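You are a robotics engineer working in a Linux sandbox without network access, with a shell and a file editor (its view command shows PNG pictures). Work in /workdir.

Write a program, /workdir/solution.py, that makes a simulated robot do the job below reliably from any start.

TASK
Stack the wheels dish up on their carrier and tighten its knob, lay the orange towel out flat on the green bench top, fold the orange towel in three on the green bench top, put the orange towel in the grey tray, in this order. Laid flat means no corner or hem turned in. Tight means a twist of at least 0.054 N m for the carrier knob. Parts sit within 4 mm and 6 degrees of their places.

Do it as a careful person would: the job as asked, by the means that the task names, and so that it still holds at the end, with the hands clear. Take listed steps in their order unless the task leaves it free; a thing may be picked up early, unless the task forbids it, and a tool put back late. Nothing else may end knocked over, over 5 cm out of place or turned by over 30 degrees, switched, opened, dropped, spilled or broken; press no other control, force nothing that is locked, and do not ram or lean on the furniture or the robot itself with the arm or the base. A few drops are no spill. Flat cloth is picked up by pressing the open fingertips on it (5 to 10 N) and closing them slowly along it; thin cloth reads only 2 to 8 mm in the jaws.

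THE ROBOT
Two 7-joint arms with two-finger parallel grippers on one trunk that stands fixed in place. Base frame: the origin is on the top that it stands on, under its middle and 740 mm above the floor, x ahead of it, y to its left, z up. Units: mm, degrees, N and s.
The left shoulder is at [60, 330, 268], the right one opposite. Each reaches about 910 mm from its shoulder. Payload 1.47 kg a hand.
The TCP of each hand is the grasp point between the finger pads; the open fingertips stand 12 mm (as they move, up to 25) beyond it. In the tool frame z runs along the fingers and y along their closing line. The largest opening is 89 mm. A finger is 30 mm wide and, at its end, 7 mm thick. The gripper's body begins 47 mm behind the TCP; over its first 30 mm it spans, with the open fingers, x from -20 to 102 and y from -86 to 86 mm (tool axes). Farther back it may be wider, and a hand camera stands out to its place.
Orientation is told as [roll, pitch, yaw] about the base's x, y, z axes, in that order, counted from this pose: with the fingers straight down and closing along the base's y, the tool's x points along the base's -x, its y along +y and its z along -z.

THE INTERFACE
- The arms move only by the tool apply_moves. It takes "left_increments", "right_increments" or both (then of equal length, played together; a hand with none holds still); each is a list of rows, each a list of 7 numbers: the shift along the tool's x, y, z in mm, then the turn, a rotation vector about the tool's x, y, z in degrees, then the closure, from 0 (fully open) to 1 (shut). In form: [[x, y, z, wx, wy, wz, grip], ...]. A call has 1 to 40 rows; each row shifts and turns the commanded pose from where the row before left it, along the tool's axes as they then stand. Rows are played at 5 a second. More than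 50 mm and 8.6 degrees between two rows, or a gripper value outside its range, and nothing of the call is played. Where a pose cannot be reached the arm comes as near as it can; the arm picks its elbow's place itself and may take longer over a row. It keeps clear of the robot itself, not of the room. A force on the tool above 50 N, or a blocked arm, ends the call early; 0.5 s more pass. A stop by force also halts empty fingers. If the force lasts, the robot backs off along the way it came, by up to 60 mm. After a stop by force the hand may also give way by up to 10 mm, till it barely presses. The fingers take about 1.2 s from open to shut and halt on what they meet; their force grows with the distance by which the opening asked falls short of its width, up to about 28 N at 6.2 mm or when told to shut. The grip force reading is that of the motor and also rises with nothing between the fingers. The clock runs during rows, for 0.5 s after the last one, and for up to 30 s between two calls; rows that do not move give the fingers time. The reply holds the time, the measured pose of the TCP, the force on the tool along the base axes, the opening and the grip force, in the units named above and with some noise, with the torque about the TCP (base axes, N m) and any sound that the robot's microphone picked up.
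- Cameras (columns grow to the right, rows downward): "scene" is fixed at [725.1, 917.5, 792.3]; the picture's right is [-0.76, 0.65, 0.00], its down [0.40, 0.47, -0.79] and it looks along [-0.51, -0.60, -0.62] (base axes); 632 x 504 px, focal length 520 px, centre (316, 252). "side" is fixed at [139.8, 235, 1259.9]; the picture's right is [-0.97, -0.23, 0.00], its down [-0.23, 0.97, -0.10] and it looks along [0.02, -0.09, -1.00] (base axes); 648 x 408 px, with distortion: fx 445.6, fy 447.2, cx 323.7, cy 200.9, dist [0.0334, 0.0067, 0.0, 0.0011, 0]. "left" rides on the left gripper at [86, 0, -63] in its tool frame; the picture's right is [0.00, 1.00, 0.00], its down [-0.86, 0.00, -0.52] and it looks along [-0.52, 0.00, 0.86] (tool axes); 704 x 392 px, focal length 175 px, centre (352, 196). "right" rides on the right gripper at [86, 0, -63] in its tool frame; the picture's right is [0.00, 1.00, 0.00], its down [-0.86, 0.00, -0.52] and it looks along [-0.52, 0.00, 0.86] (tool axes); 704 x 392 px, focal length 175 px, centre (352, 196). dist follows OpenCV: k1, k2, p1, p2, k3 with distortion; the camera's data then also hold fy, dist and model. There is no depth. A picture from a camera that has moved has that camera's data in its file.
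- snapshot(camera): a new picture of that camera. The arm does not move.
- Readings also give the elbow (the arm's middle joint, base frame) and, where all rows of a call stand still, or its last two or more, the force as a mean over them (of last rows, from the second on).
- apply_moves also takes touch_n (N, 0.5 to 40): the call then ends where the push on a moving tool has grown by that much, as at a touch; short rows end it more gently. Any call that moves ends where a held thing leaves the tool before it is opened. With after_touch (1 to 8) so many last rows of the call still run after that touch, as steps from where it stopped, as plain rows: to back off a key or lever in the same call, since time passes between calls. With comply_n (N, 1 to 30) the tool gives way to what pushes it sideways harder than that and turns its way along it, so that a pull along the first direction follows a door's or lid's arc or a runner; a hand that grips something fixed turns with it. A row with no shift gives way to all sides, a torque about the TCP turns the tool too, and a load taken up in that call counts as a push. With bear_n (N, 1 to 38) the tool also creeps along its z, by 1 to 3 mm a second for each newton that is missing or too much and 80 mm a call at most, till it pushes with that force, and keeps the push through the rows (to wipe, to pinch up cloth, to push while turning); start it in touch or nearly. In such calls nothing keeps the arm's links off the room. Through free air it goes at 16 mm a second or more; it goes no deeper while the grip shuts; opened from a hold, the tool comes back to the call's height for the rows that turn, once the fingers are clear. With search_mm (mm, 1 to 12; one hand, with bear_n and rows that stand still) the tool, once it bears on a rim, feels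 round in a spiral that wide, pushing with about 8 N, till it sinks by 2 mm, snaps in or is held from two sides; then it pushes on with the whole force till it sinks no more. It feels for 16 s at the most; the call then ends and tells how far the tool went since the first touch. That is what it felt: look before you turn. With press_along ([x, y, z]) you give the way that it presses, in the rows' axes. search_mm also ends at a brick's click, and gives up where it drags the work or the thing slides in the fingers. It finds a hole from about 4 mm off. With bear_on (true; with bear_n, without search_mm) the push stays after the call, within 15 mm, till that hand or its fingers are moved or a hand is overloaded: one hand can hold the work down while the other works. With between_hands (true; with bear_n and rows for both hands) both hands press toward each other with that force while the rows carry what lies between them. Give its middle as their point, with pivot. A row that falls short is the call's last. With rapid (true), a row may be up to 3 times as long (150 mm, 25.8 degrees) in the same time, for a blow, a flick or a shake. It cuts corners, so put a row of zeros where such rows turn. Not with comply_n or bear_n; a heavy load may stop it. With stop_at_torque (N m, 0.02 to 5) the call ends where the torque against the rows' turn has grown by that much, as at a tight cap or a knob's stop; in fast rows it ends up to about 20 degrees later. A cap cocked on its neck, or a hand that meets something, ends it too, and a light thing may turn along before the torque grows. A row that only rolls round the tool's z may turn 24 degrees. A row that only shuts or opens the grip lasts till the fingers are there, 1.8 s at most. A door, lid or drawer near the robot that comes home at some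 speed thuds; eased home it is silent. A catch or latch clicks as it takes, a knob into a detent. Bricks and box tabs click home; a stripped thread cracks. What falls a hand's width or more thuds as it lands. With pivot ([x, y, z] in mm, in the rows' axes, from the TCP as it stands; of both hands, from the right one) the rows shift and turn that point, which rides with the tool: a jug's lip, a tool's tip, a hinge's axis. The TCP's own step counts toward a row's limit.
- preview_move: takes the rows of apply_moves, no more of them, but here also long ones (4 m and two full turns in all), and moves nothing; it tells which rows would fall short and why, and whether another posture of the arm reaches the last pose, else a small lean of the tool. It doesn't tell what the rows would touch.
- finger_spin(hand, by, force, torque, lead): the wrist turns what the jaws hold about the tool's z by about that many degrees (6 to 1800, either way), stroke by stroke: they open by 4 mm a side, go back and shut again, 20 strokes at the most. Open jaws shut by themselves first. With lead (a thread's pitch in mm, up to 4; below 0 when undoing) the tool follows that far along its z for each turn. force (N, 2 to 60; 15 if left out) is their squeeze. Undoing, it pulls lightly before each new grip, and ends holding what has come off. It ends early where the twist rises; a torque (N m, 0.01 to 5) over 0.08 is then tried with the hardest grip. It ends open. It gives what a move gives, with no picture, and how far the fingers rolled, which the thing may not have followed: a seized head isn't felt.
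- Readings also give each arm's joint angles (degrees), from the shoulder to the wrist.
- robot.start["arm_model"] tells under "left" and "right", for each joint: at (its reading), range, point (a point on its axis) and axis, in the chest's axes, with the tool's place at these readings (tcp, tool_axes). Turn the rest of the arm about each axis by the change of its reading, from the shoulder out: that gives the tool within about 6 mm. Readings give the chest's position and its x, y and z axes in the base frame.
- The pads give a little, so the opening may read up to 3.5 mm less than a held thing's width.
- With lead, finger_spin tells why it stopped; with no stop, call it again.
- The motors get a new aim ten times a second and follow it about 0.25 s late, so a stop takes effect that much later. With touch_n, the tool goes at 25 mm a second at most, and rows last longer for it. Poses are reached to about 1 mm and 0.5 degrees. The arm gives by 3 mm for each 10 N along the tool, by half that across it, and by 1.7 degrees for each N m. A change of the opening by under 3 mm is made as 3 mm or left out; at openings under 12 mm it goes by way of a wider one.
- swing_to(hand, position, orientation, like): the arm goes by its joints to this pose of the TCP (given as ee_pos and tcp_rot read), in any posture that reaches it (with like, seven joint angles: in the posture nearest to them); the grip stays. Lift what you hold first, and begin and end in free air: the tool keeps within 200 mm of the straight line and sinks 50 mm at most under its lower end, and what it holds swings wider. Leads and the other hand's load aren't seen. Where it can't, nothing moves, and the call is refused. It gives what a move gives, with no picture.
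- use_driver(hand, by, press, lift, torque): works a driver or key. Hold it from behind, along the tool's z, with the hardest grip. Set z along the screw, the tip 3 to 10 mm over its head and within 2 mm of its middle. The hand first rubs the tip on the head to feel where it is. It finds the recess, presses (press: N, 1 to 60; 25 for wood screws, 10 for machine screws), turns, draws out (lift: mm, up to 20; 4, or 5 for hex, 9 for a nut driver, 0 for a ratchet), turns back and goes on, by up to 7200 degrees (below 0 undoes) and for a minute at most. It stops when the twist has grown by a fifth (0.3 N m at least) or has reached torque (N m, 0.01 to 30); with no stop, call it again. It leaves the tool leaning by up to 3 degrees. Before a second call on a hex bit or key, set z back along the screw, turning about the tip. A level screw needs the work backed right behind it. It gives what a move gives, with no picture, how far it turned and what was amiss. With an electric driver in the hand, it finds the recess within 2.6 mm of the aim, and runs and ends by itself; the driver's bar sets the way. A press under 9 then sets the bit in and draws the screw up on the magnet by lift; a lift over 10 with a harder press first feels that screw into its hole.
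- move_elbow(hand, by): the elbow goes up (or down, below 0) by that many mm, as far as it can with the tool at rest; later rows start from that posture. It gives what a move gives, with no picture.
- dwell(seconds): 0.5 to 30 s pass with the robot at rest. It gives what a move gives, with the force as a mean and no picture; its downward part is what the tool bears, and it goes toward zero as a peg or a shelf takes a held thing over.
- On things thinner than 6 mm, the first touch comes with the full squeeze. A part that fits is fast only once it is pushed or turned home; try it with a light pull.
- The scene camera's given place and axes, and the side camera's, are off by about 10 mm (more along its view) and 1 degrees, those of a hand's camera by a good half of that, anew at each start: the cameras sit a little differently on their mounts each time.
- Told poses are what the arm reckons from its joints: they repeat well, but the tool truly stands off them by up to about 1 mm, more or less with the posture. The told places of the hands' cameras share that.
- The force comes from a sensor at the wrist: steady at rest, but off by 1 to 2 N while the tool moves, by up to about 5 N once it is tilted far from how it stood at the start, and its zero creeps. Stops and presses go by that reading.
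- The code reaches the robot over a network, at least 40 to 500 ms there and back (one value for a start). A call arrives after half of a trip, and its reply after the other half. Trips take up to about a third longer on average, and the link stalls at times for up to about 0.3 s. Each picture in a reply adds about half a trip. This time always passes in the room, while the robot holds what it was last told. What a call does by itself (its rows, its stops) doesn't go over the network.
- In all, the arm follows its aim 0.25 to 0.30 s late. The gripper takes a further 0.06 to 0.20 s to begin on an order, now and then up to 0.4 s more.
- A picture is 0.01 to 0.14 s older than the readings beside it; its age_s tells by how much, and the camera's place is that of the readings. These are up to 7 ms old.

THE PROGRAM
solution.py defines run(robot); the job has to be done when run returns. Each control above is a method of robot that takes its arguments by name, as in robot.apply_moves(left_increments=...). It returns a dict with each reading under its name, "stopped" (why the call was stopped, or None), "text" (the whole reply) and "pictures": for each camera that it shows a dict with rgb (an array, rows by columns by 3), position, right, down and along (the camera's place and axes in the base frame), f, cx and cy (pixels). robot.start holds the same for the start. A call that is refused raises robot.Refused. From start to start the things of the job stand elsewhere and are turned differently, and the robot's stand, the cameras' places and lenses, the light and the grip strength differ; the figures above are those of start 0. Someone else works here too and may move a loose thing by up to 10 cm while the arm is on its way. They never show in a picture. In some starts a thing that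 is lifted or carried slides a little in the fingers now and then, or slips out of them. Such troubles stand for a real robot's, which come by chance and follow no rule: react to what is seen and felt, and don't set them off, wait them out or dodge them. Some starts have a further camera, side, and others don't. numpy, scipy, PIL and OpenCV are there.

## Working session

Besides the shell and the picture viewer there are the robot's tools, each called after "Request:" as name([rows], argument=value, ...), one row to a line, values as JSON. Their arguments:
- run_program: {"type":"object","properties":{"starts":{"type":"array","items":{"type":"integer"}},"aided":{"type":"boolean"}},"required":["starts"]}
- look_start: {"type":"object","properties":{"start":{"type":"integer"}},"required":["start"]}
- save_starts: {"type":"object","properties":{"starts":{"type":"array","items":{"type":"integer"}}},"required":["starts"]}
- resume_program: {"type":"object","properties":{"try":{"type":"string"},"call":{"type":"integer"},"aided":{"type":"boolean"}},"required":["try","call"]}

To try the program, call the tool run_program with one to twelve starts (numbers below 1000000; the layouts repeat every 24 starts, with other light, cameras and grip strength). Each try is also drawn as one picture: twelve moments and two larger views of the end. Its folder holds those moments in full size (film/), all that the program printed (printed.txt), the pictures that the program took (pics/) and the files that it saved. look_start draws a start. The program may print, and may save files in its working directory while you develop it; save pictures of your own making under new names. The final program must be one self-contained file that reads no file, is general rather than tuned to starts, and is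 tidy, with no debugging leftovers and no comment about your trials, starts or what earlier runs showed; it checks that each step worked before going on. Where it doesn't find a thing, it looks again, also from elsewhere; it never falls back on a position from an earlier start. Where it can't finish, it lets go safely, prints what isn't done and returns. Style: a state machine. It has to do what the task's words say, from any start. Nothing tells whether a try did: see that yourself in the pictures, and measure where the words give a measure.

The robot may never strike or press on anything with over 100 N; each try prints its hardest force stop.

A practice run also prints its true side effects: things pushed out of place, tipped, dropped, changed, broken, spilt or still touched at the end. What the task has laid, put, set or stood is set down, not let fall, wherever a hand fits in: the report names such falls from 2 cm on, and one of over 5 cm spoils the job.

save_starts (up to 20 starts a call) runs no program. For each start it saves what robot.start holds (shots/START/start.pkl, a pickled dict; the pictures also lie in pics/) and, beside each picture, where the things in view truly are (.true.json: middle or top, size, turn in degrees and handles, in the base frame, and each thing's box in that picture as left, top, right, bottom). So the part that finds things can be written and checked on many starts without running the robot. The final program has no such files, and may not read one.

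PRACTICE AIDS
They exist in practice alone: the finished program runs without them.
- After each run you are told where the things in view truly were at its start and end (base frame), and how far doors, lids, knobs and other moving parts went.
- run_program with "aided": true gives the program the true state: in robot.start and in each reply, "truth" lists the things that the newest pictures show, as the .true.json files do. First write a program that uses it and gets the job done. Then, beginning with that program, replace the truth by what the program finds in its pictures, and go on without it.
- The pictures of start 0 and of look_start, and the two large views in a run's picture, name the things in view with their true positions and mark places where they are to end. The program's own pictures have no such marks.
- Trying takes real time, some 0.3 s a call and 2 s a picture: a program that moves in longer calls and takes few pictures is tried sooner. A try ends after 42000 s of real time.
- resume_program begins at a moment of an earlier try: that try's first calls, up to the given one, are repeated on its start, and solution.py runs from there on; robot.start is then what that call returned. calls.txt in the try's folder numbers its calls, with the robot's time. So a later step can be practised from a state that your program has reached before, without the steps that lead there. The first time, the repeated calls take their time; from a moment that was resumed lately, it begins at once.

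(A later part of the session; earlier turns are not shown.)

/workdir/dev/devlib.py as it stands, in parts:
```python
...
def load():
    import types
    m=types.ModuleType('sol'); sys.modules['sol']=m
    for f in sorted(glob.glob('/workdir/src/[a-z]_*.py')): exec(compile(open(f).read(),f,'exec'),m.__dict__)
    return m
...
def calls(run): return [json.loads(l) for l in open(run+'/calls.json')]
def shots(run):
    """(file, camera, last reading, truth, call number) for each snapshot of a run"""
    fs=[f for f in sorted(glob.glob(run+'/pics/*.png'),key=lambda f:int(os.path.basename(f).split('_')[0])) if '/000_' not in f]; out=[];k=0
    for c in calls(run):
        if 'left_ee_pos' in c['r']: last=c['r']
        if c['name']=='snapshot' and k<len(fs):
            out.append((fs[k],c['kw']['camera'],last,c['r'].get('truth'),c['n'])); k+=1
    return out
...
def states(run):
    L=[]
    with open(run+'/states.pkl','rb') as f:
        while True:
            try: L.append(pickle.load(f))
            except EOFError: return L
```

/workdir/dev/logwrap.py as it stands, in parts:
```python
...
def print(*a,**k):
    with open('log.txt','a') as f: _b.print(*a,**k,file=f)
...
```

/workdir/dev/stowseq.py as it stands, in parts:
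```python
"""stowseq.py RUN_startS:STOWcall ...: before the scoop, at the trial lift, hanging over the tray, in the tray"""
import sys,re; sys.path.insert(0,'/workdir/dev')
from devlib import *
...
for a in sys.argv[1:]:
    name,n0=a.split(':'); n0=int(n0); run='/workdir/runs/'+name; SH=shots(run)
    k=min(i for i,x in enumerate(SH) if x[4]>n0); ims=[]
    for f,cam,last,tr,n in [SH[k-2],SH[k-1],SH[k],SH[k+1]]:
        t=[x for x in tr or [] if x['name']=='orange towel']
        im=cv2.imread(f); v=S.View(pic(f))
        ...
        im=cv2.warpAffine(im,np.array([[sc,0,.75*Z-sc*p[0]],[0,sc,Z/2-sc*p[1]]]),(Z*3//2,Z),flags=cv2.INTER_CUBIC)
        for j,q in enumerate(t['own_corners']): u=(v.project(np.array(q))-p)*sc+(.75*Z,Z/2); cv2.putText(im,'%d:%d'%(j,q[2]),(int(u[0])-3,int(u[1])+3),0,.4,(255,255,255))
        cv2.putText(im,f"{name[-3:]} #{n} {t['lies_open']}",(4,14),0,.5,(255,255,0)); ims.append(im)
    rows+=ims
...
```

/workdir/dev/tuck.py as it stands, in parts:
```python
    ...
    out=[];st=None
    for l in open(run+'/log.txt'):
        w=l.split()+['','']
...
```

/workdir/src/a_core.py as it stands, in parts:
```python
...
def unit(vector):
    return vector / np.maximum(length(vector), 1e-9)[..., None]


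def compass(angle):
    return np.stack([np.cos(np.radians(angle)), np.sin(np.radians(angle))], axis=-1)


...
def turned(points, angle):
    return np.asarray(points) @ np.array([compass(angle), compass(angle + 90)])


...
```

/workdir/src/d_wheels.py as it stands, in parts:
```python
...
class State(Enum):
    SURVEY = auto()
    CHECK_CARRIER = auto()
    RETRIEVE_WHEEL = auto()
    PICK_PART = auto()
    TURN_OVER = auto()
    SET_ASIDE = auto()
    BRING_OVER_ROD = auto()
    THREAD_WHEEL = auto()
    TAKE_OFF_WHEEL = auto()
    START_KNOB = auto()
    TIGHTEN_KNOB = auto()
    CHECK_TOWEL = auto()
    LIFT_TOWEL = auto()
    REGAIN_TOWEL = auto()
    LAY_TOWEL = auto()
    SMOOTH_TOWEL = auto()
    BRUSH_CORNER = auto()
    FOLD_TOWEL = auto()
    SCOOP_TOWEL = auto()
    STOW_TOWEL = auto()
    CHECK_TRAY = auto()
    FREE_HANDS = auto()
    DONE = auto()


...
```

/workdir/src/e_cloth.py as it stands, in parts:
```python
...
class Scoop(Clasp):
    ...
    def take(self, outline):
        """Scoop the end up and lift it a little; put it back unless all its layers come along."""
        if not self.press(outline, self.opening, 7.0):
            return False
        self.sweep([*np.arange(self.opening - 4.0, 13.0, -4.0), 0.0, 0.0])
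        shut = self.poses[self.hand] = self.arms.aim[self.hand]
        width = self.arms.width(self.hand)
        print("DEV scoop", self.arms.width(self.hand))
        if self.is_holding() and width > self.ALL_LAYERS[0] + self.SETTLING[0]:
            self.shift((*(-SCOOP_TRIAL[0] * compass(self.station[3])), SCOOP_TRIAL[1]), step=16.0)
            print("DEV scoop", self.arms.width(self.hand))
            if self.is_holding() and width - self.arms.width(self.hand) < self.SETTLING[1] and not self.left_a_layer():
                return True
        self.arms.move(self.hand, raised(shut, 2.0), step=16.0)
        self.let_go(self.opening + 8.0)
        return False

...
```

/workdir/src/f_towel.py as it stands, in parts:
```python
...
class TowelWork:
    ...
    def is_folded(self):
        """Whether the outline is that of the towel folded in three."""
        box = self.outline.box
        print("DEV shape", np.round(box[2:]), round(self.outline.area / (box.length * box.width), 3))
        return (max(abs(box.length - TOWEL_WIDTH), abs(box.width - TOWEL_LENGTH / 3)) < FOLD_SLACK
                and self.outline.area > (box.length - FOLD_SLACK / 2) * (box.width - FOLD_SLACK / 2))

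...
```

View /workdir/tmp/a.png

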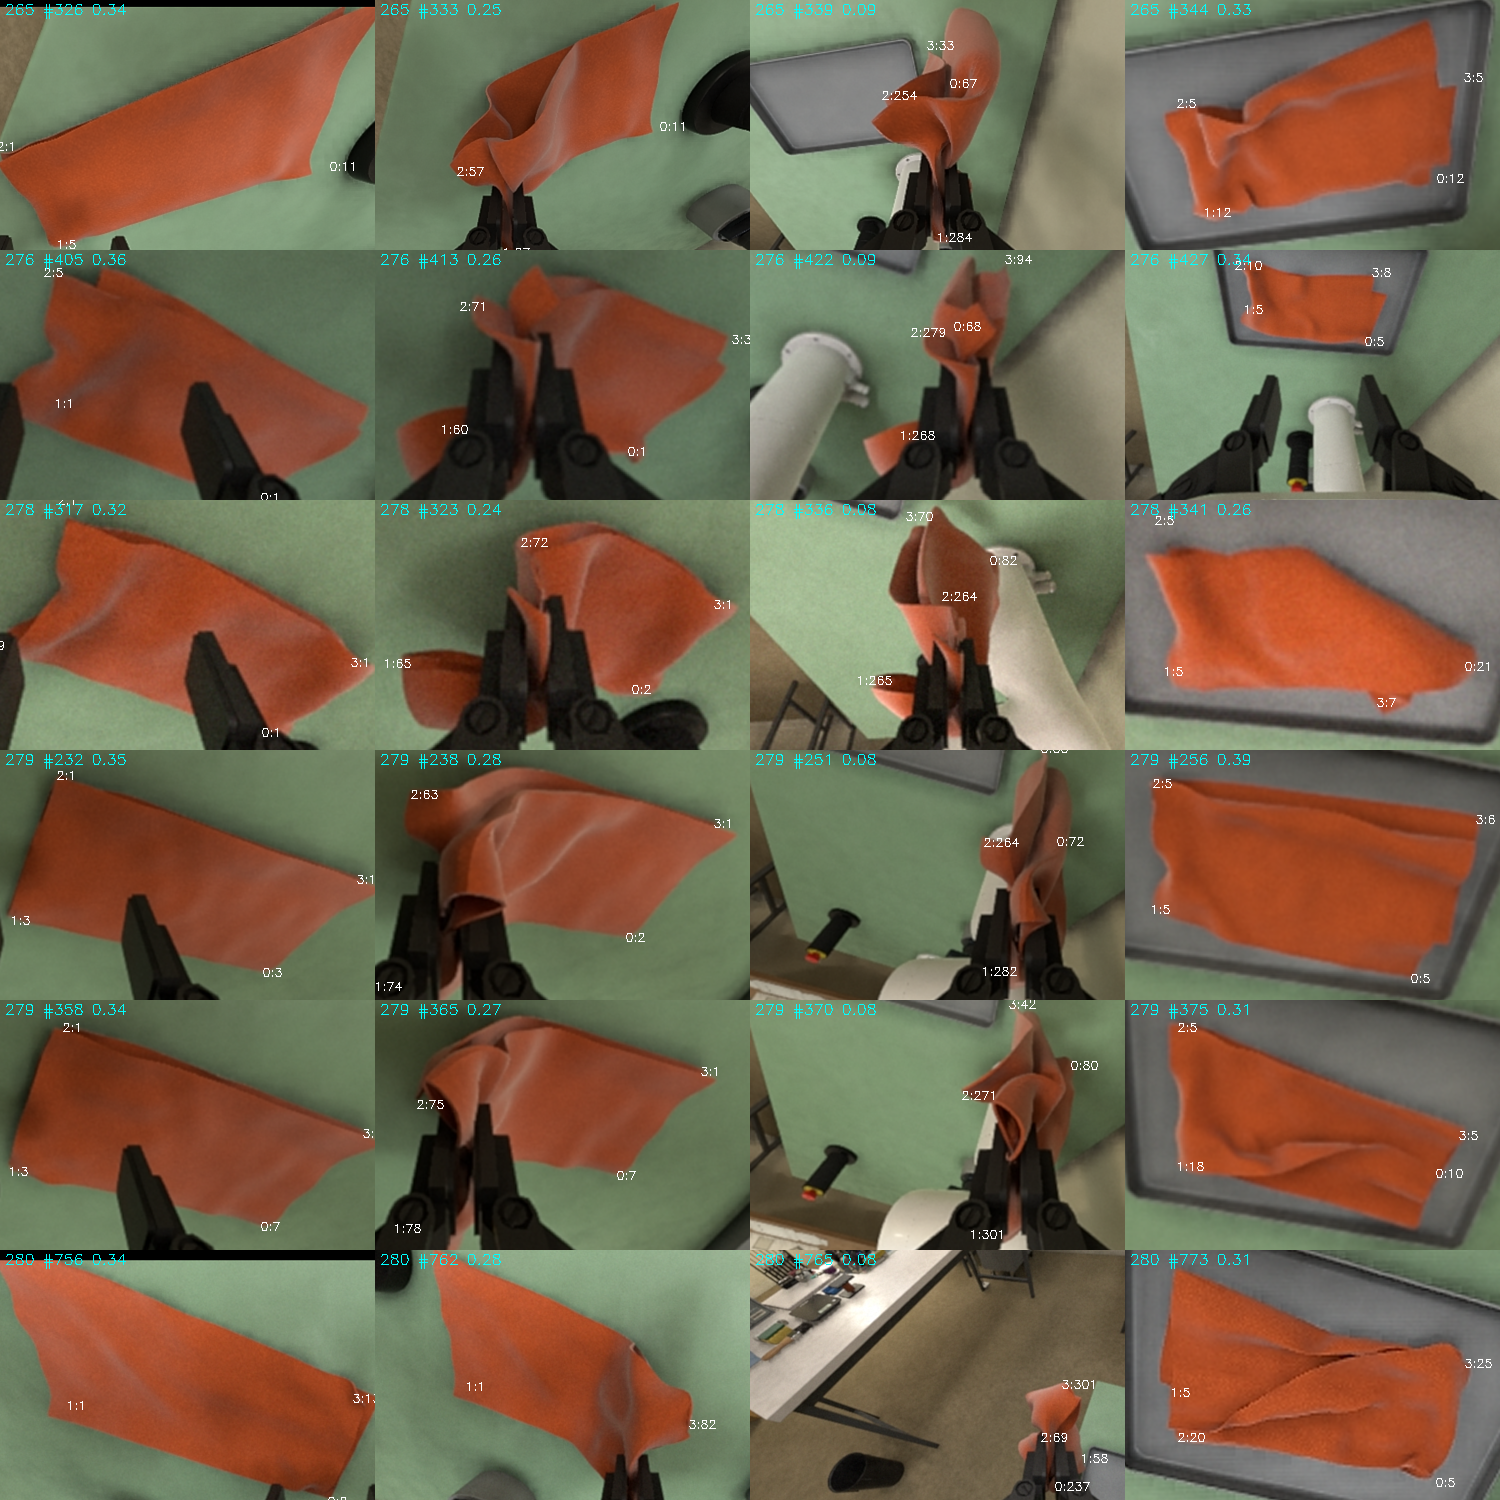

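```bash
cd /workdir; python3 dev/stowseq.py 037_start268:318 037_start271:482 037_start275:253 037_start276:645 037_start278:572 037_start281:579
```

```text
(no output)
```

View /workdir/tmp/a.png

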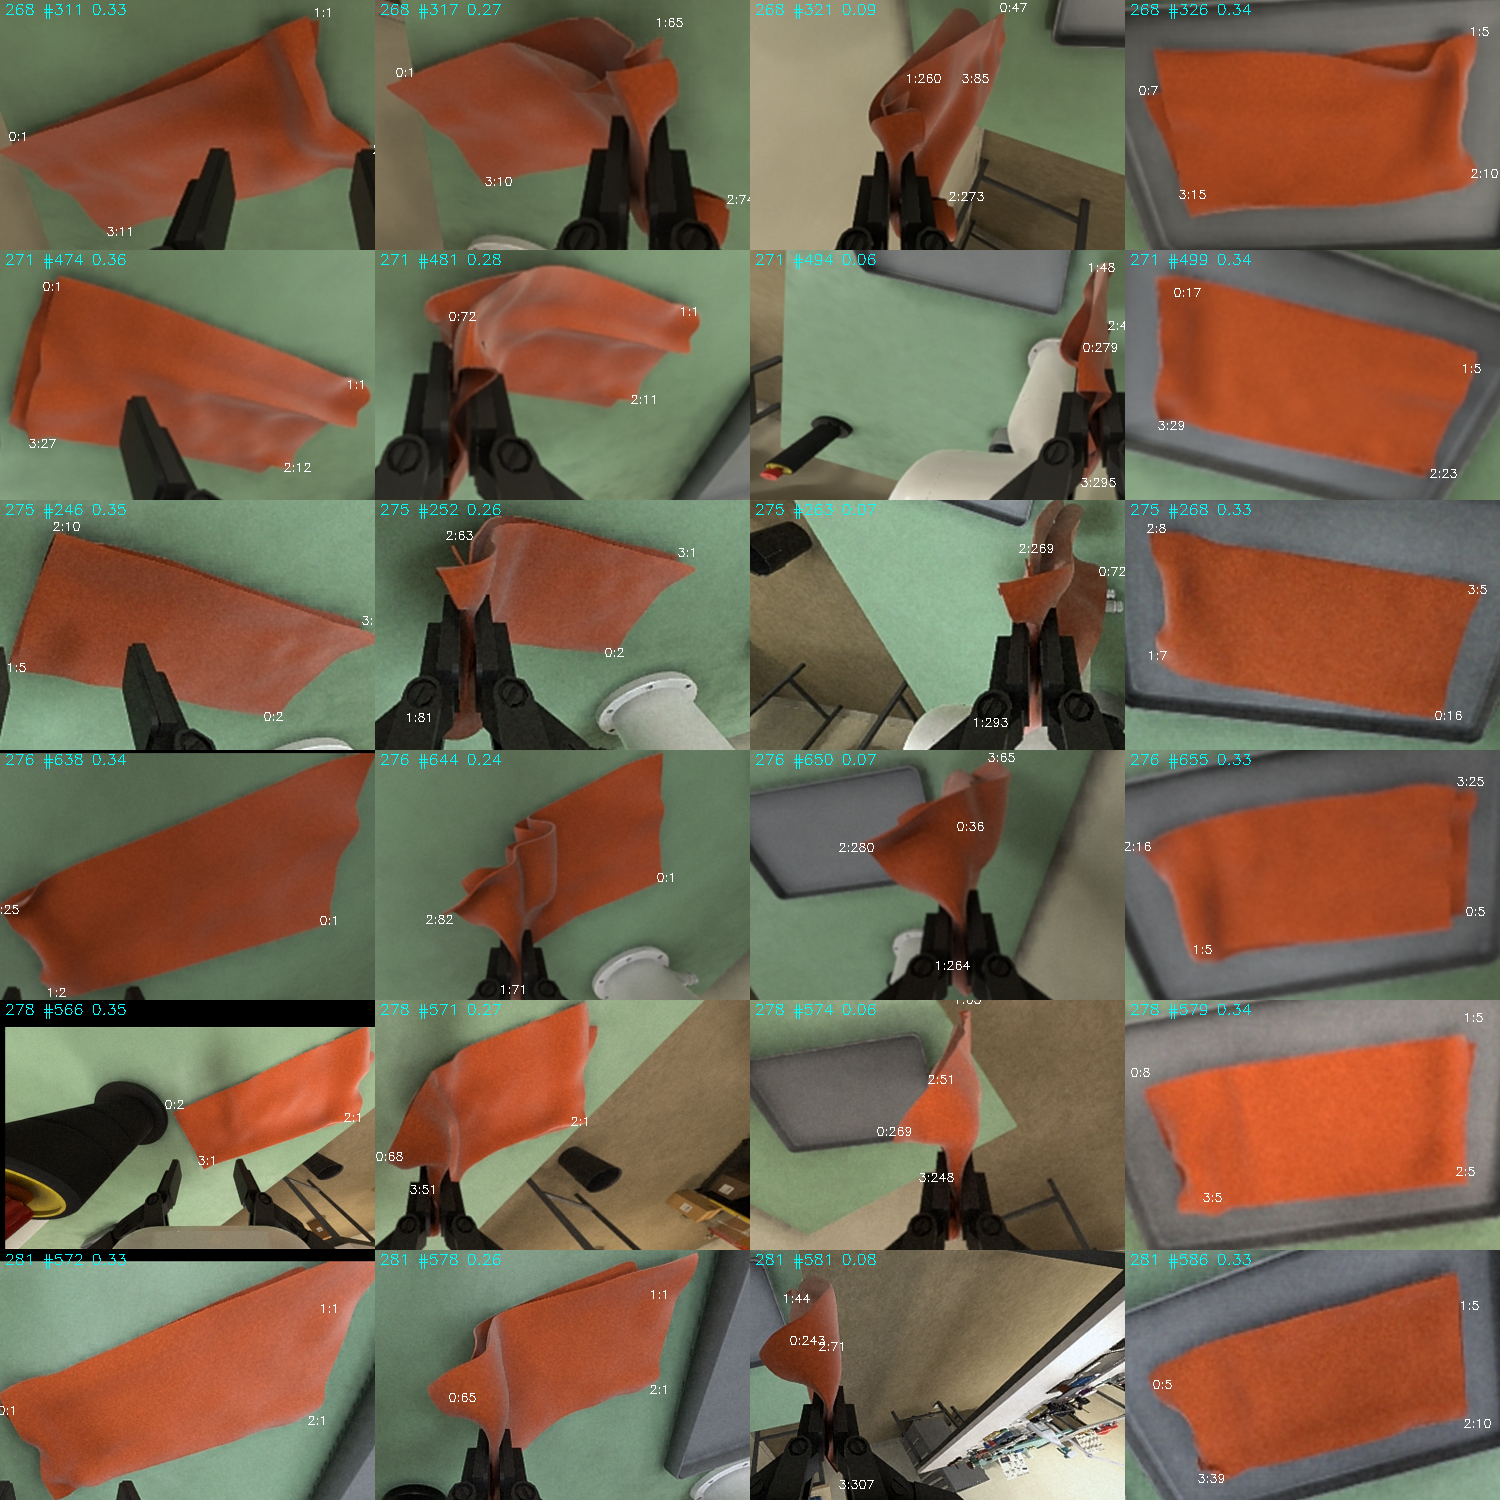

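```bash
cd /workdir; cat > dev/stowtab.py <<'E'
"""stowtab.py globs: every scoop with its parameters and what came of it"""
import sys,re; sys.path.insert(0,'/workdir/dev')
from devlib import *
S=load(); wrap,compass,bearing=S.wrap,S.compass,S.bearing
def tw(tr): return next((x for x in tr or [] if x['name']=='orange towel'),None)
rows=[]
for run in sorted(sum((glob.glob('/workdir/runs/'+g) for g in sys.argv[1:]),[])):
    if not os.path.exists(run+'/states.pkl'): continue
    ST=states(run); C=calls(run); L=open(run+'/log.txt').read().split('\n'); snaps=[(c['n'],tw(c['r'].get('truth'))) for c in C if c['name']=='snapshot']; snaps=[s for s in snaps if s[1]]
    clock={c['n']:c['r'].get('clock') for c in C}
    for i,s in enumerate(ST[:-1]):
        if s['state']=='FOLD_TOWEL': t_fold=clock.get(s['n']) or clock.get(s['n']-1)
        if s['state']!='SCOOP_TOWEL': continue
        nx=ST[i+1]; cl=nx['towel']['clasp']
        if cl[0]!='O' or cl[1]!='Scoop': continue
        f={k:v[1] for k,v in cl[2].items() if v[0] in 'VA'}
        if 'skew' not in f: continue
        twist=min((20,-20,-25,30,10,0),key=lambda t:min(abs(.42*t-k-f['skew']) for k in (3,0,5.5)))
        j=[k for k,l in enumerate(L) if l.startswith('DEV SCOOP_TOWEL %d '%s['n'])][0]; ws=[]
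        for l in L[j+1:]:
            if l.startswith('DEV scoop'): ws.append(float(l.split()[2]))
            if re.match('DEV [A-Z_]{5}',l): break
        if not ws: continue
        before=[t for n,t in snaps if n<=s['n']][-1]; K=np.array(before['own_corners']); edge=np.array(f['edge']); mid=np.array(before['centre'][:2])
        out=S.unit(edge-mid); left=S.turned(out,90.); near=np.argsort(-(K[:,:2]@out))
        # top layer: the short hem with the higher corners
        pairs=[(a,b) for a in near[:2] for b in near[2:] if abs((K[a,:2]-K[b,:2])@left)<60]
        if len(pairs)!=2: continue
        top=max(pairs,key=lambda p:K[list(p),2].sum()); bot=[p for p in pairs if p!=top][0]; free=np.sign((K[top[0],:2]-mid)@left)
        r=dict(run=run[-12:].replace('_start','/'),n=s['n'],k=s['towel']['scoops'][1],twist=twist,op=f['opening'],side=f['side'],free=free,ws=ws,age=(clock.get(s['n']) or clock.get(s['n']-1))-t_fold,res=None,
               lag=(K[top[0],:2]-K[bot[0],:2])@out)
        if nx['state']=='STOW_TOWEL':
            ct=[x for x in ST[i:] if x['state']=='CHECK_TRAY'][:1]
            if ct:
                hang=[t for n,t in snaps if nx['n']<n<=ct[0]['n']]; aft=[t for n,t in snaps if n>ct[0]['n']][:1]
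                j=[k for k,l in enumerate(L) if l.startswith('DEV CHECK_TRAY %d '%ct[0]['n'])][0]; sh=[l for l in L[j:j+4] if l.startswith('DEV shape')]
                if hang and aft and sh:
                    H=np.array(hang[0]['own_corners']); A=np.array(aft[0]['own_corners'])
                    r['res']=[float(x) for x in re.findall(r'[\d.]+',sh[0])]; r['open']=aft[0]['lies_open']
                    r['hang']=(np.linalg.norm(H[top[1],:2]-H[bot[1],:2]),H[top[1],2]-H[bot[1],2]); r['ends']=(np.linalg.norm(A[top[0],:2]-A[bot[0],:2]),np.linalg.norm(A[top[1],:2]-A[bot[1],:2]))
        rows.append(r)
pickle.dump(rows,open('/workdir/tmp/stowtab.pkl','wb'))
for r in sorted([r for r in rows if r['res']],key=lambda r:(r['twist'],r['free'])):
    print('%-8s #%-4d k%d tw%+3d op%d free%+d w%-11s age%4d lag%+3d hang %3d %+3d -> %3dx%3d %.2f open %.2f ends %3d %3d'%(r['run'],r['n'],r['k'],r['twist'],r['op'],r['free'],r['ws'],r['age'],r['lag'],*r['hang'],*r['res'],r['open'],*r['ends']))
from collections import defaultdict
D=defaultdict(list)
for r in rows: D[r['twist'],r['op'],r['free']].append(r)
for k in sorted(D): print(k,len(D[k]),'carried',sum(bool(r['res']) for r in D[k]),sorted(r['ws'][0] for r in D[k]))
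E
python3 dev/stowtab.py '03[1-7]_*'
```

```text
031/194  #249  k2 tw-25 op52 free-1 w[8.4, 7.6]  age  79 lag+14 hang 104 +58 -> 265x133 0.90 open 0.36 ends  68 101
034/243  #238  k2 tw-25 op52 free-1 w[5.9, 5.5]  age  86 lag +1 hang  98 +16 -> 268x127 0.90 open 0.34 ends  99  95
037/268  #308  k2 tw-25 op52 free-1 w[6.7, 6.3]  age 103 lag +2 hang  86 +38 -> 264x133 0.86 open 0.34 ends 104  82
031/193  #574  k2 tw-25 op52 free+1 w[6.8, 6.5]  age  85 lag +0 hang  84 +17 -> 262x129 0.90 open 0.33 ends  99 117
033/207  #245  k2 tw-25 op52 free+1 w[6.5, 6.1]  age  79 lag +6 hang  96 +18 -> 260x127 0.91 open 0.33 ends 105  85
033/217  #293  k2 tw-25 op52 free+1 w[6.7, 6.4]  age  83 lag+21 hang  89 +21 -> 268x146 0.85 open 0.36 ends  67 132
037/265  #519  k2 tw-25 op52 free+1 w[6.9, 6.0]  age  92 lag +1 hang  76  +3 -> 267x129 0.86 open 0.32 ends  92 103
033/204  #351  k1 tw-20 op66 free-1 w[7.2, 6.5]  age  60 lag -1 hang  88 +15 -> 265x134 0.88 open 0.34 ends 100  88
033/208  #423  k1 tw-20 op66 free-1 w[6.5, 6.0]  age  72 lag +6 hang  92 -39 -> 267x128 0.91 open 0.33 ends 113  96
033/211  #301  k1 tw-20 op66 free-1 w[6.3, 5.9]  age  50 lag+37 hang  87 +31 -> 269x141 0.85 open 0.35 ends  84  88
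037/276  #636  k1 tw-20 op66 free-1 w[6.8, 6.8]  age  64 lag -4 hang 103 +29 -> 268x126 0.90 open 0.33 ends  99 107
037/278  #564  k1 tw-20 op66 free-1 w[6.8, 6.8]  age  60 lag +7 hang 115 +12 -> 259x126 0.93 open 0.34 ends 114 119
037/282  #429  k1 tw-20 op66 free-1 w[6.4, 6.0]  age  77 lag-14 hang  88  +4 -> 262x138 0.89 open 0.35 ends  90  67
031/197  #277  k1 tw-20 op66 free+1 w[6.8, 6.8]  age  75 lag -1 hang  80  -2 -> 260x122 0.94 open 0.33 ends  95 107
031/200  #255  k1 tw-20 op66 free+1 w[7.0, 7.0]  age  56 lag -4 hang  78 +22 -> 260x138 0.90 open 0.35 ends 103  67
031/202  #531  k1 tw-20 op66 free+1 w[6.7, 6.3]  age 137 lag -9 hang  88 +10 -> 264x125 0.90 open 0.33 ends 110  57
033/209  #741  k1 tw-20 op66 free+1 w[8.0, 5.6]  age  60 lag+11 hang  59 +34 -> 264x144 0.86 open 0.36 ends  94  69
033/223  #361  k1 tw-20 op66 free+1 w[7.7, 7.3]  age  63 lag +7 hang 111 +16 -> 259x128 0.90 open 0.33 ends  87 121
033/227  #363  k1 tw-20 op66 free+1 w[6.7, 6.3]  age  82 lag +8 hang 102  +2 -> 266x124 0.94 open 0.35 ends  93 119
034/253  #325  k1 tw-20 op66 free+1 w[7.5, 7.1]  age  57 lag +0 hang  77 +47 -> 268x143 0.85 open 0.35 ends 109  61
037/265  #324  k1 tw-20 op66 free+1 w[7.6, 7.6]  age  68 lag -9 hang  61 +34 -> 256x151 0.79 open 0.33 ends 107  90
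037/281  #570  k1 tw-20 op66 free+1 w[6.5, 6.1]  age  50 lag -9 hang  98 +27 -> 259x126 0.93 open 0.33 ends  79  96
033/210  #373  k4 tw+10 op62 free-1 w[6.8, 6.8]  age 109 lag-10 hang 120 +22 -> 258x127 0.86 open 0.30 ends 102 112
033/220  #446  k4 tw+10 op62 free+1 w[7.2, 7.2]  age 136 lag +7 hang 103 +11 -> 258x134 0.84 open 0.31 ends  99 108
034/256  #494  k4 tw+10 op62 free+1 w[6.7, 5.5]  age 152 lag +4 hang  96 +36 -> 260x128 0.89 open 0.32 ends 110  87
031/195  #216  k0 tw+20 op56 free-1 w[6.8, 6.5]  age  40 lag +5 hang  87  +7 -> 263x127 0.90 open 0.34 ends 120 101
031/198  #303  k0 tw+20 op56 free-1 w[7.7, 7.3]  age  38 lag +4 hang  86 +26 -> 264x136 0.92 open 0.37 ends  77  97
034/240  #372  k0 tw+20 op56 free-1 w[7.2, 7.2]  age  29 lag +2 hang  76 +22 -> 260x123 0.93 open 0.34 ends 109 109
034/245  #485  k0 tw+20 op56 free-1 w[6.4, 6.4]  age  32 lag +0 hang  90 +25 -> 264x123 0.89 open 0.33 ends 113  86
034/246  #223  k0 tw+20 op56 free-1 w[7.7, 7.7]  age  33 lag+11 hang  93 +30 -> 260x129 0.89 open 0.34 ends 108 124
034/251  #270  k0 tw+20 op56 free-1 w[8.5, 7.1]  age  36 lag +5 hang 146 -15 -> 264x151 0.88 open 0.39 ends  98 149
037/275  #240  k0 tw+20 op56 free-1 w[6.4, 6.0]  age  30 lag +3 hang 110 -24 -> 261x125 0.93 open 0.33 ends  99 108
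037/281  #431  k0 tw+20 op56 free-1 w[7.2, 6.8]  age  38 lag+11 hang  98 +40 -> 263x140 0.82 open 0.34 ends  91 145
031/199  #417  k0 tw+20 op56 free+1 w[7.3, 6.8]  age  32 lag -1 hang 131 +59 -> 269x159 0.81 open 0.38 ends 101 152
031/199  #636  k0 tw+20 op56 free+1 w[6.8, 6.8]  age  30 lag-13 hang 106  +7 -> 264x134 0.89 open 0.35 ends 105 102
033/206  #381  k0 tw+20 op56 free+1 w[6.4, 6.4]  age  37 lag+16 hang  86 +39 -> 266x129 0.90 open 0.33 ends 106 105
033/217  #532  k0 tw+20 op56 free+1 w[7.2, 6.7]  age  40 lag -7 hang  84  +6 -> 274x131 0.88 open 0.34 ends 101 103
033/223  #236  k0 tw+20 op56 free+1 w[6.8, 6.8]  age  39 lag +0 hang 132 +51 -> 274x161 0.83 open 0.40 ends 101 149
034/248  #244  k0 tw+20 op56 free+1 w[7.1, 6.8]  age  35 lag -1 hang 110 +20 -> 260x125 0.93 open 0.33 ends  89 119
034/250  #209  k0 tw+20 op56 free+1 w[6.3, 6.3]  age  38 lag-14 hang  95 +17 -> 266x129 0.88 open 0.32 ends 107  98
037/271  #470  k0 tw+20 op56 free+1 w[6.7, 6.4]  age  34 lag-21 hang 104  +1 -> 269x128 0.95 open 0.34 ends 104  94
037/277  #224  k0 tw+20 op56 free+1 w[6.7, 6.7]  age  30 lag +1 hang 121 +31 -> 266x143 0.87 open 0.38 ends 108 142
037/279  #228  k0 tw+20 op56 free+1 w[7.3, 7.3]  age  42 lag +0 hang 121 +34 -> 270x152 0.86 open 0.39 ends 102 150
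037/279  #354  k0 tw+20 op56 free+1 w[5.9, 5.9]  age  46 lag +3 hang 107 +38 -> 260x125 0.88 open 0.31 ends 111  38
037/280  #748  k0 tw+20 op56 free+1 w[7.9, 7.3]  age  31 lag-21 hang  92 +11 -> 254x134 0.83 open 0.31 ends 115  34
031/192  #697  k3 tw+30 op70 free-1 w[5.9, 5.3]  age 100 lag-36 hang  91 -57 -> 266x134 0.87 open 0.34 ends  95  99
037/276  #403  k3 tw+30 op70 free-1 w[6.5, 6.5]  age  99 lag+44 hang 106 +26 -> 264x141 0.83 open 0.34 ends  74 132
033/205  #444  k3 tw+30 op70 free+1 w[6.6, 6.6]  age  91 lag +1 hang  47 +29 -> 261x136 0.87 open 0.33 ends 108 120
033/217  #317  k3 tw+30 op70 free+1 w[7.2, 6.7]  age 128 lag+13 hang 120 +22 -> 266x147 0.80 open 0.34 ends  81 139
033/220  #424  k3 tw+30 op70 free+1 w[6.5, 6.1]  age  92 lag +6 hang  80 +11 -> 259x137 0.87 open 0.33 ends  93 123
034/242  #257  k3 tw+30 op70 free+1 w[7.4, 7.0]  age 106 lag+13 hang  91 +49 -> 269x122 0.88 open 0.33 ends  69 115
037/278  #315  k3 tw+30 op70 free+1 w[6.8, 6.0]  age  99 lag -1 hang 113 +12 -> 263x128 0.70 open 0.26 ends 114  75
(-25, 52.0, np.float64(-1.0)) 10 carried 3 [5.2, 5.6, 5.9, 6.0, 6.7, 7.2, 8.4, 8.8, 10.4, 12.1]
(-25, 52.0, np.float64(1.0)) 9 carried 4 [4.7, 4.8, 6.5, 6.7, 6.8, 6.9, 9.8, 10.4, 11.3]
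(-20, 66.0, np.float64(-1.0)) 15 carried 6 [4.8, 4.9, 5.2, 5.2, 6.3, 6.4, 6.5, 6.8, 6.8, 7.2, 9.2, 10.0, 10.4, 10.8, 11.6]
(-20, 66.0, np.float64(1.0)) 20 carried 9 [5.1, 5.5, 6.1, 6.5, 6.7, 6.7, 6.8, 6.9, 7.0, 7.5, 7.6, 7.7, 8.0, 8.1, 9.5, 10.5, 11.2, 11.6, 12.1, 12.4]
(10, 62.0, np.float64(-1.0)) 1 carried 1 [6.8]
(10, 62.0, np.float64(1.0)) 3 carried 2 [4.4, 6.7, 7.2]
(20, 56.0, np.float64(-1.0)) 17 carried 8 [4.8, 5.3, 5.6, 5.6, 6.4, 6.4, 6.8, 6.8, 7.2, 7.2, 7.7, 7.7, 8.5, 8.9, 10.4, 11.5, 13.7]
(20, 56.0, np.float64(1.0)) 41 carried 12 [3.5, 4.4, 4.7, 5.1, 5.2, 5.5, 5.9, 5.9, 5.9, 6.0, 6.3, 6.4, 6.5, 6.5, 6.7, 6.7, 6.8, 6.8, 6.8, 7.1, 7.2, 7.3, 7.3, 7.6, 7.6, 7.9, 8.2, 9.0, 9.7, 9.9, 9.9, 10.2, 10.4, 10.8, 10.9, 11.3, 11.9, 12.0, 12.3, 12.3, 12.5]
(30, 70.0, np.float64(-1.0)) 2 carried 2 [5.9, 6.5]
(30, 70.0, np.float64(1.0)) 10 carried 5 [4.0, 4.8, 4.9, 5.2, 6.5, 6.6, 6.8, 7.2, 7.4, 9.0]
```

```bash
cd /workdir; python3 - <<'E'
s=open('dev/stowtab.py').read()
s=s.replace("""if s['state']=='FOLD_TOWEL': t_fold=clock.get(s['n']) or clock.get(s['n']-1)""",
"""if s['state']=='FOLD_TOWEL':
            t_fold=clock.get(s['n']) or clock.get(s['n']-1); j=[k for k,l in enumerate(L) if l.startswith('DEV FOLD_TOWEL %d '%s['n'])][0]; way=float(L[j+1].split()[2]) if L[j+1].startswith('DEV fold') else None
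            F=np.array([t for n,t in snaps if n<=s['n']][-1]['own_corners'])[:,:2]; face=np.sign(np.cross(np.append(F[1]-F[0],0),np.append(F[2]-F[1],0))[2]); tops=set(np.argsort(F@compass(way or 0))[:2])""")
s=s.replace("top=max(pairs,key=lambda p:K[list(p),2].sum());","top=max(pairs,key=lambda p:len(set(p)&tops));")
s=s.replace("free=free,","free=int(free),face=int(face),ids=(int(top[0]),int(bot[0])),")
s=s.replace("print('%-8s #%-4d k%d","print(r['face'],r['ids'],'%-8s #%-4d k%d")
open('dev/stowtab.py','w').write(s)
E
python3 dev/stowtab.py '03[1-7]_*' | cut -c1-200
```

```text
-1 (0, 3) 031/194  #249  k2 tw-25 op52 free-1 w[8.4, 7.6]  age  79 lag+14 hang 104 +58 -> 265x133 0.90 open 0.36 ends  68 101
-1 (0, 3) 034/243  #238  k2 tw-25 op52 free-1 w[5.9, 5.5]  age  86 lag +1 hang  98 +16 -> 268x127 0.90 open 0.34 ends  99  95
-1 (2, 1) 037/268  #308  k2 tw-25 op52 free-1 w[6.7, 6.3]  age 103 lag +2 hang  86 +38 -> 264x133 0.86 open 0.34 ends 104  82
-1 (1, 2) 031/193  #574  k2 tw-25 op52 free+1 w[6.8, 6.5]  age  85 lag +0 hang  84 +17 -> 262x129 0.90 open 0.33 ends  99 117
-1 (1, 2) 033/207  #245  k2 tw-25 op52 free+1 w[6.5, 6.1]  age  79 lag +6 hang  96 +18 -> 260x127 0.91 open 0.33 ends 105  85
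-1 (1, 2) 033/217  #293  k2 tw-25 op52 free+1 w[6.7, 6.4]  age  83 lag+21 hang  89 +21 -> 268x146 0.85 open 0.36 ends  67 132
1 (0, 3) 037/265  #519  k2 tw-25 op52 free+1 w[6.9, 6.0]  age  92 lag +1 hang  76  +3 -> 267x129 0.86 open 0.32 ends  92 103
-1 (2, 1) 033/204  #351  k1 tw-20 op66 free-1 w[7.2, 6.5]  age  60 lag -1 hang  88 +15 -> 265x134 0.88 open 0.34 ends 100  88
-1 (2, 1) 033/211  #301  k1 tw-20 op66 free-1 w[6.3, 5.9]  age  50 lag+37 hang  87 +31 -> 269x141 0.85 open 0.35 ends  84  88
-1 (2, 1) 037/276  #636  k1 tw-20 op66 free-1 w[6.8, 6.8]  age  64 lag -4 hang 103 +29 -> 268x126 0.90 open 0.33 ends  99 107
-1 (0, 3) 037/278  #564  k1 tw-20 op66 free-1 w[6.8, 6.8]  age  60 lag +7 hang 115 +12 -> 259x126 0.93 open 0.34 ends 114 119
1 (3, 0) 037/282  #429  k1 tw-20 op66 free-1 w[6.4, 6.0]  age  77 lag-14 hang  88  +4 -> 262x138 0.89 open 0.35 ends  90  67
-1 (3, 0) 031/197  #277  k1 tw-20 op66 free+1 w[6.8, 6.8]  age  75 lag -1 hang  80  -2 -> 260x122 0.94 open 0.33 ends  95 107
-1 (1, 2) 031/200  #255  k1 tw-20 op66 free+1 w[7.0, 7.0]  age  56 lag -4 hang  78 +22 -> 260x138 0.90 open 0.35 ends 103  67
-1 (3, 0) 031/202  #531  k1 tw-20 op66 free+1 w[6.7, 6.3]  age 137 lag -9 hang  88 +10 -> 264x125 0.90 open 0.33 ends 110  57
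1 (2, 1) 033/208  #423  k1 tw-20 op66 free+1 w[6.5, 6.0]  age  72 lag -6 hang  92 +39 -> 267x128 0.91 open 0.33 ends 113  96
1 (0, 3) 033/209  #741  k1 tw-20 op66 free+1 w[8.0, 5.6]  age  60 lag+11 hang  59 +34 -> 264x144 0.86 open 0.36 ends  94  69
1 (2, 1) 033/223  #361  k1 tw-20 op66 free+1 w[7.7, 7.3]  age  63 lag +7 hang 111 +16 -> 259x128 0.90 open 0.33 ends  87 121
-1 (1, 2) 033/227  #363  k1 tw-20 op66 free+1 w[6.7, 6.3]  age  82 lag +8 hang 102  +2 -> 266x124 0.94 open 0.35 ends  93 119
-1 (3, 0) 034/253  #325  k1 tw-20 op66 free+1 w[7.5, 7.1]  age  57 lag +0 hang  77 +47 -> 268x143 0.85 open 0.35 ends 109  61
-1 (1, 2) 037/265  #324  k1 tw-20 op66 free+1 w[7.6, 7.6]  age  68 lag -9 hang  61 +34 -> 256x151 0.79 open 0.33 ends 107  90
-1 (3, 0) 037/281  #570  k1 tw-20 op66 free+1 w[6.5, 6.1]  age  50 lag -9 hang  98 +27 -> 259x126 0.93 open 0.33 ends  79  96
1 (3, 0) 033/210  #373  k4 tw+10 op62 free-1 w[6.8, 6.8]  age 109 lag-10 hang 120 +22 -> 258x127 0.86 open 0.30 ends 102 112
-1 (3, 0) 033/220  #446  k4 tw+10 op62 free+1 w[7.2, 7.2]  age 136 lag +7 hang 103 +11 -> 258x134 0.84 open 0.31 ends  99 108
-1 (1, 2) 034/256  #494  k4 tw+10 op62 free+1 w[6.7, 5.5]  age 152 lag +4 hang  96 +36 -> 260x128 0.89 open 0.32 ends 110  87
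-1 (0, 3) 031/195  #216  k0 tw+20 op56 free-1 w[6.8, 6.5]  age  40 lag +5 hang  87  +7 -> 263x127 0.90 open 0.34 ends 120 101
-1 (0, 3) 031/198  #303  k0 tw+20 op56 free-1 w[7.7, 7.3]  age  38 lag +4 hang  86 +26 -> 264x136 0.92 open 0.37 ends  77  97
-1 (2, 1) 034/240  #372  k0 tw+20 op56 free-1 w[7.2, 7.2]  age  29 lag +2 hang  76 +22 -> 260x123 0.93 open 0.34 ends 109 109
-1 (2, 1) 034/245  #485  k0 tw+20 op56 free-1 w[6.4, 6.4]  age  32 lag +0 hang  90 +25 -> 264x123 0.89 open 0.33 ends 113  86
-1 (0, 3) 034/246  #223  k0 tw+20 op56 free-1 w[7.7, 7.7]  age  33 lag+11 hang  93 +30 -> 260x129 0.89 open 0.34 ends 108 124
-1 (0, 3) 037/281  #431  k0 tw+20 op56 free-1 w[7.2, 6.8]  age  38 lag+11 hang  98 +40 -> 263x140 0.82 open 0.34 ends  91 145
-1 (3, 0) 031/199  #417  k0 tw+20 op56 free+1 w[7.3, 6.8]  age  32 lag -1 hang 131 +59 -> 269x159 0.81 open 0.38 ends 101 152
-1 (1, 2) 031/199  #636  k0 tw+20 op56 free+1 w[6.8, 6.8]  age  30 lag-13 hang 106  +7 -> 264x134 0.89 open 0.35 ends 105 102
1 (2, 1) 033/206  #381  k0 tw+20 op56 free+1 w[6.4, 6.4]  age  37 lag+16 hang  86 +39 -> 266x129 0.90 open 0.33 ends 106 105
-1 (1, 2) 033/217  #532  k0 tw+20 op56 free+1 w[7.2, 6.7]  age  40 lag -7 hang  84  +6 -> 274x131 0.88 open 0.34 ends 101 103
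-1 (1, 2) 033/223  #236  k0 tw+20 op56 free+1 w[6.8, 6.8]  age  39 lag +0 hang 132 +51 -> 274x161 0.83 open 0.40 ends 101 149
-1 (1, 2) 034/248  #244  k0 tw+20 op56 free+1 w[7.1, 6.8]  age  35 lag -1 hang 110 +20 -> 260x125 0.93 open 0.33 ends  89 119
-1 (3, 0) 034/250  #209  k0 tw+20 op56 free+1 w[6.3, 6.3]  age  38 lag-14 hang  95 +17 -> 266x129 0.88 open 0.32 ends 107  98
-1 (1, 2) 034/251  #270  k0 tw+20 op56 free+1 w[8.5, 7.1]  age  36 lag -5 hang 146 +15 -> 264x151 0.88 open 0.39 ends  98 149
-1 (3, 0) 037/271  #470  k0 tw+20 op56 free+1 w[6.7, 6.4]  age  34 lag-21 hang 104  +1 -> 269x128 0.95 open 0.34 ends 104  94
-1 (1, 2) 037/275  #240  k0 tw+20 op56 free+1 w[6.4, 6.0]  age  30 lag -3 hang 110 +24 -> 261x125 0.93 open 0.33 ends  99 108
-1 (1, 2) 037/277  #224  k0 tw+20 op56 free+1 w[6.7, 6.7]  age  30 lag +1 hang 121 +31 -> 266x143 0.87 open 0.38 ends 108 142
-1 (1, 2) 037/279  #228  k0 tw+20 op56 free+1 w[7.3, 7.3]  age  42 lag +0 hang 121 +34 -> 270x152 0.86 open 0.39 ends 102 150
-1 (1, 2) 037/279  #354  k0 tw+20 op56 free+1 w[5.9, 5.9]  age  46 lag +3 hang 107 +38 -> 260x125 0.88 open 0.31 ends 111  38
-1 (3, 0) 037/280  #748  k0 tw+20 op56 free+1 w[7.9, 7.3]  age  31 lag-21 hang  92 +11 -> 254x134 0.83 open 0.31 ends 115  34
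-1 (2, 1) 037/276  #403  k3 tw+30 op70 free-1 w[6.5, 6.5]  age  99 lag+44 hang 106 +26 -> 264x141 0.83 open 0.34 ends  74 132
-1 (1, 2) 031/192  #697  k3 tw+30 op70 free+1 w[5.9, 5.3]  age 100 lag+36 hang  91 +57 -> 266x134 0.87 open 0.34 ends  95  99
-1 (1, 2) 033/205  #444  k3 tw+30 op70 free+1 w[6.6, 6.6]  age  91 lag +1 hang  47 +29 -> 261x136 0.87 open 0.33 ends 108 120
-1 (1, 2) 033/217  #317  k3 tw+30 op70 free+1 w[7.2, 6.7]  age 128 lag+13 hang 120 +22 -> 266x147 0.80 open 0.34 ends  81 139
-1 (3, 0) 033/220  #424  k3 tw+30 op70 free+1 w[6.5, 6.1]  age  92 lag +6 hang  80 +11 -> 259x137 0.87 open 0.33 ends  93 123
-1 (3, 0) 034/242  #257  k3 tw+30 op70 free+1 w[7.4, 7.0]  age 106 lag+13 hang  91 +49 -> 269x122 0.88 open 0.33 ends  69 115
-1 (1, 2) 037/278  #315  k3 tw+30 op70 free+1 w[6.8, 6.0]  age  99 lag -1 hang 113 +12 -> 263x128 0.70 open 0.26 ends 114  75
(-25, 52.0, -1) 9 carried 3 [5.2, 5.6, 5.9, 6.0, 6.7, 7.2, 8.4, 8.8, 10.4]
(-25, 52.0, 1) 10 carried 4 [4.7, 4.8, 6.5, 6.7, 6.8, 6.9, 9.8, 10.4, 11.3, 12.1]
(-20, 66.0, -1) 14 carried 5 [4.8, 4.9, 5.2, 5.2, 6.3, 6.4, 6.8, 6.8, 7.2, 9.2, 10.0, 10.4, 10.8, 11.6]
(-20, 66.0, 1) 21 carried 10 [5.1, 5.5, 6.1, 6.5, 6.5, 6.7, 6.7, 6.8, 6.9, 7.0, 7.5, 7.6, 7.7, 8.0, 8.1, 9.5, 10.5, 11.2, 11.6, 12.1, 12.4]
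(10, 62.0, -1) 1 carried 1 [6.8]
(10, 62.0, 1) 3 carried 2 [4.4, 6.7, 7.2]
(20, 56.0, -1) 13 carried 6 [5.6, 5.6, 6.4, 6.8, 6.8, 7.2, 7.2, 7.7, 7.7, 8.9, 10.4, 11.5, 13.7]
(20, 56.0, 1) 45 carried 14 [3.5, 4.4, 4.7, 4.8, 5.1, 5.2, 5.3, 5.5, 5.9, 5.9, 5.9, 6.0, 6.3, 6.4, 6.4, 6.5, 6.5, 6.7, 6.7, 6.8, 6.8, 6.8, 7.1, 7.2, 7.3, 7.3, 7.6, 7.6, 7.9, 8.2, 8.5, 9.0, 9.7, 9.9, 9
(30, 70.0, -1) 1 carried 1 [6.5]
(30, 70.0, 1) 11 carried 6 [4.0, 4.8, 4.9, 5.2, 5.9, 6.5, 6.6, 6.8, 7.2, 7.4, 9.0]
```

```bash
cd /workdir; python3 dev/show.py 037_start280 849 868 lr | cut -c1-230; grep -n -A14 "LIFT_TOWEL 849" runs/037_start280/log.txt | cut -c1-200
```

```text
849 snap camera=right  
850 t=1906 apply_ right=12 rapid=True |r [358.0 -639.7 239.1] [-0 0 134] w16.5 F[0.1 0.2 -0.1] Tz0.01 g0  
851 t=1908 swing_ hand=left position=[358.7030992973688, 639.31611414562, 240.0] orientation=[0.0, 0.0, -133.99999999999997] like=[-46.0, 0.0, 0.0, 117.0, 0.0, 63.0, 0.0] |l [358.6 639.0 240.0] [-0 0 -134] w16.1 F[-0.6 -1.4 0.1] T
852 t=1912 apply_ right=11 rapid=True |r [478.1 -176.5 84.3] [-0 -0 177] w34.3 F[0.1 0.2 -0.1] Tz0.0 g0  
853 t=1916 apply_ left=18 rapid=True |l [196.1 -170.9 86.3] [-0 0 -3] w34.1 F[-0.7 -1.2 0.0] Tz0.02 g0  
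854 snap camera=left  
855 t=1919 apply_ left=9 right=9 |l [198.1 -171.6 26.0] [0 0 -2] w34.1 F[0.0 -0.7 4.3] Tz0.02 g0 |r [479.1 -174.4 27.4] [-0 0 178] w34.3 F[-0.9 0.2 5.4] Tz0.03 g0  
856 t=1920 apply_ left=1 right=1 |l [198.1 -171.6 26.0] [0 0 -2] w34.1 F[0.1 -0.7 4.3] Tz0.02 g0 |r [479.1 -174.3 27.2] [-0 0 178] w34.8 F[-0.7 0.3 6.0] Tz0.03 g1  
857 t=1921 apply_ left=1 right=1 |l [198.7 -172.3 26.0] [0 0 -2] w34.1 F[-0.4 0.0 6.4] Tz0.03 g0 |r [479.1 -174.3 27.2] [-0 1 178] w34.8 F[-0.6 0.2 6.1] Tz0.03 g1  
858 t=1928 apply_ left=5 right=5 |l [198.8 -172.5 26.1] [0 -0 -2] w3.3 F[-0.3 -0.1 7.6] Tz-0.01 g8 |r [480.3 -174.6 27.6] [-0 0 178] w3.5 F[-0.4 0.1 7.6] Tz0.0 g4  
859 t=1933 apply_ left=18 right=18 |l [209.4 -62.9 390.8] [0 -0 -1] w2.9 F[-0.4 -1.4 -0.1] Tz0.02 g7 |r [471.5 -66.4 390.7] [0 0 179] w0.9 F[0.1 0.2 -0.3] Tz-0.02 g28  
860 t=1935 apply_ left=16 right=16 touch_n=2.0 |l [189.4 -62.7 390.6] [0 -0 -1] w2.9 F[1.1 -1.3 0.1] Tz0.02 g7 |r [492.8 -66.7 390.9] [0 0 179] w0.9 F[-1.6 0.1 -0.1] Tz-0.01 g28 stopped in row 9 (left hand): the force on the tool 
861 t=1937 apply_ right=13 rapid=True |r [539.1 -285.3 339.2] [-0 0 164] w0.9 F[0.4 0.2 -0.5] Tz0.04 g28 stopped in row 5 (left hand): the held thing left the tool; the comman 
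862 t=1938 dwell seconds=1.0 |l [189.0 -63.1 390.7] [0 -0 -0] w0.0 F[-0.4 -1.2 0.1] Tz0.02 g23 |r [539.1 -285.5 339.1] [-0 0 164] w0.9 F[0.1 0.0 -0.2] Tz0.03 g28  
863 t=1940 apply_ left=2 |l [189.0 -63.1 390.6] [0 -0 -0] w24.0 F[-0.3 -1.2 0.1] Tz0.03 g0  
864 t=1942 apply_ right=2 |r [539.0 -285.6 339.0] [-0 0 164] w24.9 F[0.2 0.0 0.0] Tz0.01 g0  
865 t=1957 apply_ left=40 touch_n=12.0 |l [389.9 228.3 349.8] [0 0 154] w88.9 F[-0.5 -1.3 0.3] Tz0.03 g0  
866 t=1968 apply_ left=31 touch_n=12.0 |l [327.6 449.4 319.3] [0 -0 -90] w88.9 F[-0.7 -1.2 0.3] Tz0.01 g0  
867 t=1980 apply_ right=27 touch_n=12.0 |r [329.6 -118.9 319.2] [0 0 90] w88.9 F[0.1 -0.1 -0.2] Tz0.0 g0  
868 snap camera=left  
500:DEV LIFT_TOWEL 849 1901.8 4 [273.12596544 112.58830932]
501-DEV flip
502-DEV corners 1 [(np.float64(3.7), -6), (np.float64(1.3), -1), (np.float64(1.3), -1), (np.float64(0.7), -1), (np.float64(0.7), -1), (np.float64(3.9), -6), (np.float64(3.9), -28), (np.float64(3.9), -
503-DEV unwind left -52
504-DEV pinch [array([ 198., -171.,   24., -182.,   -0.,    0.]), array([ 478., -176.,   24.,   -2.,    0.,   -0.])]
505-DEV widths [3.3, 3.5]
506-DEV carry 0.0 [342. -65. 366. 179. 263.]
507-LIFT_TOWEL: the towel slipped out
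508-DEV REGAIN_TOWEL 860 1935.4 4 [273.12596544 112.58830932]
509-REGAIN_TOWEL: stopped in row 5 (left hand): the held thing left the tool; the commanded pose is now the measured one
510-DEV FREE_HANDS 861 1936.9 4 [273.12596544 112.58830932]
511-DEV SURVEY 864 1941.6 4 [273.12596544 112.58830932]
512-DEV CHECK_TOWEL 876 1989.6 4 [273.0214673  112.30134665]
513-CHECK_TOWEL: the towel is not in view
514-DEV FREE_HANDS 876 1989.6 4 [273.0214673  112.30134665]
```

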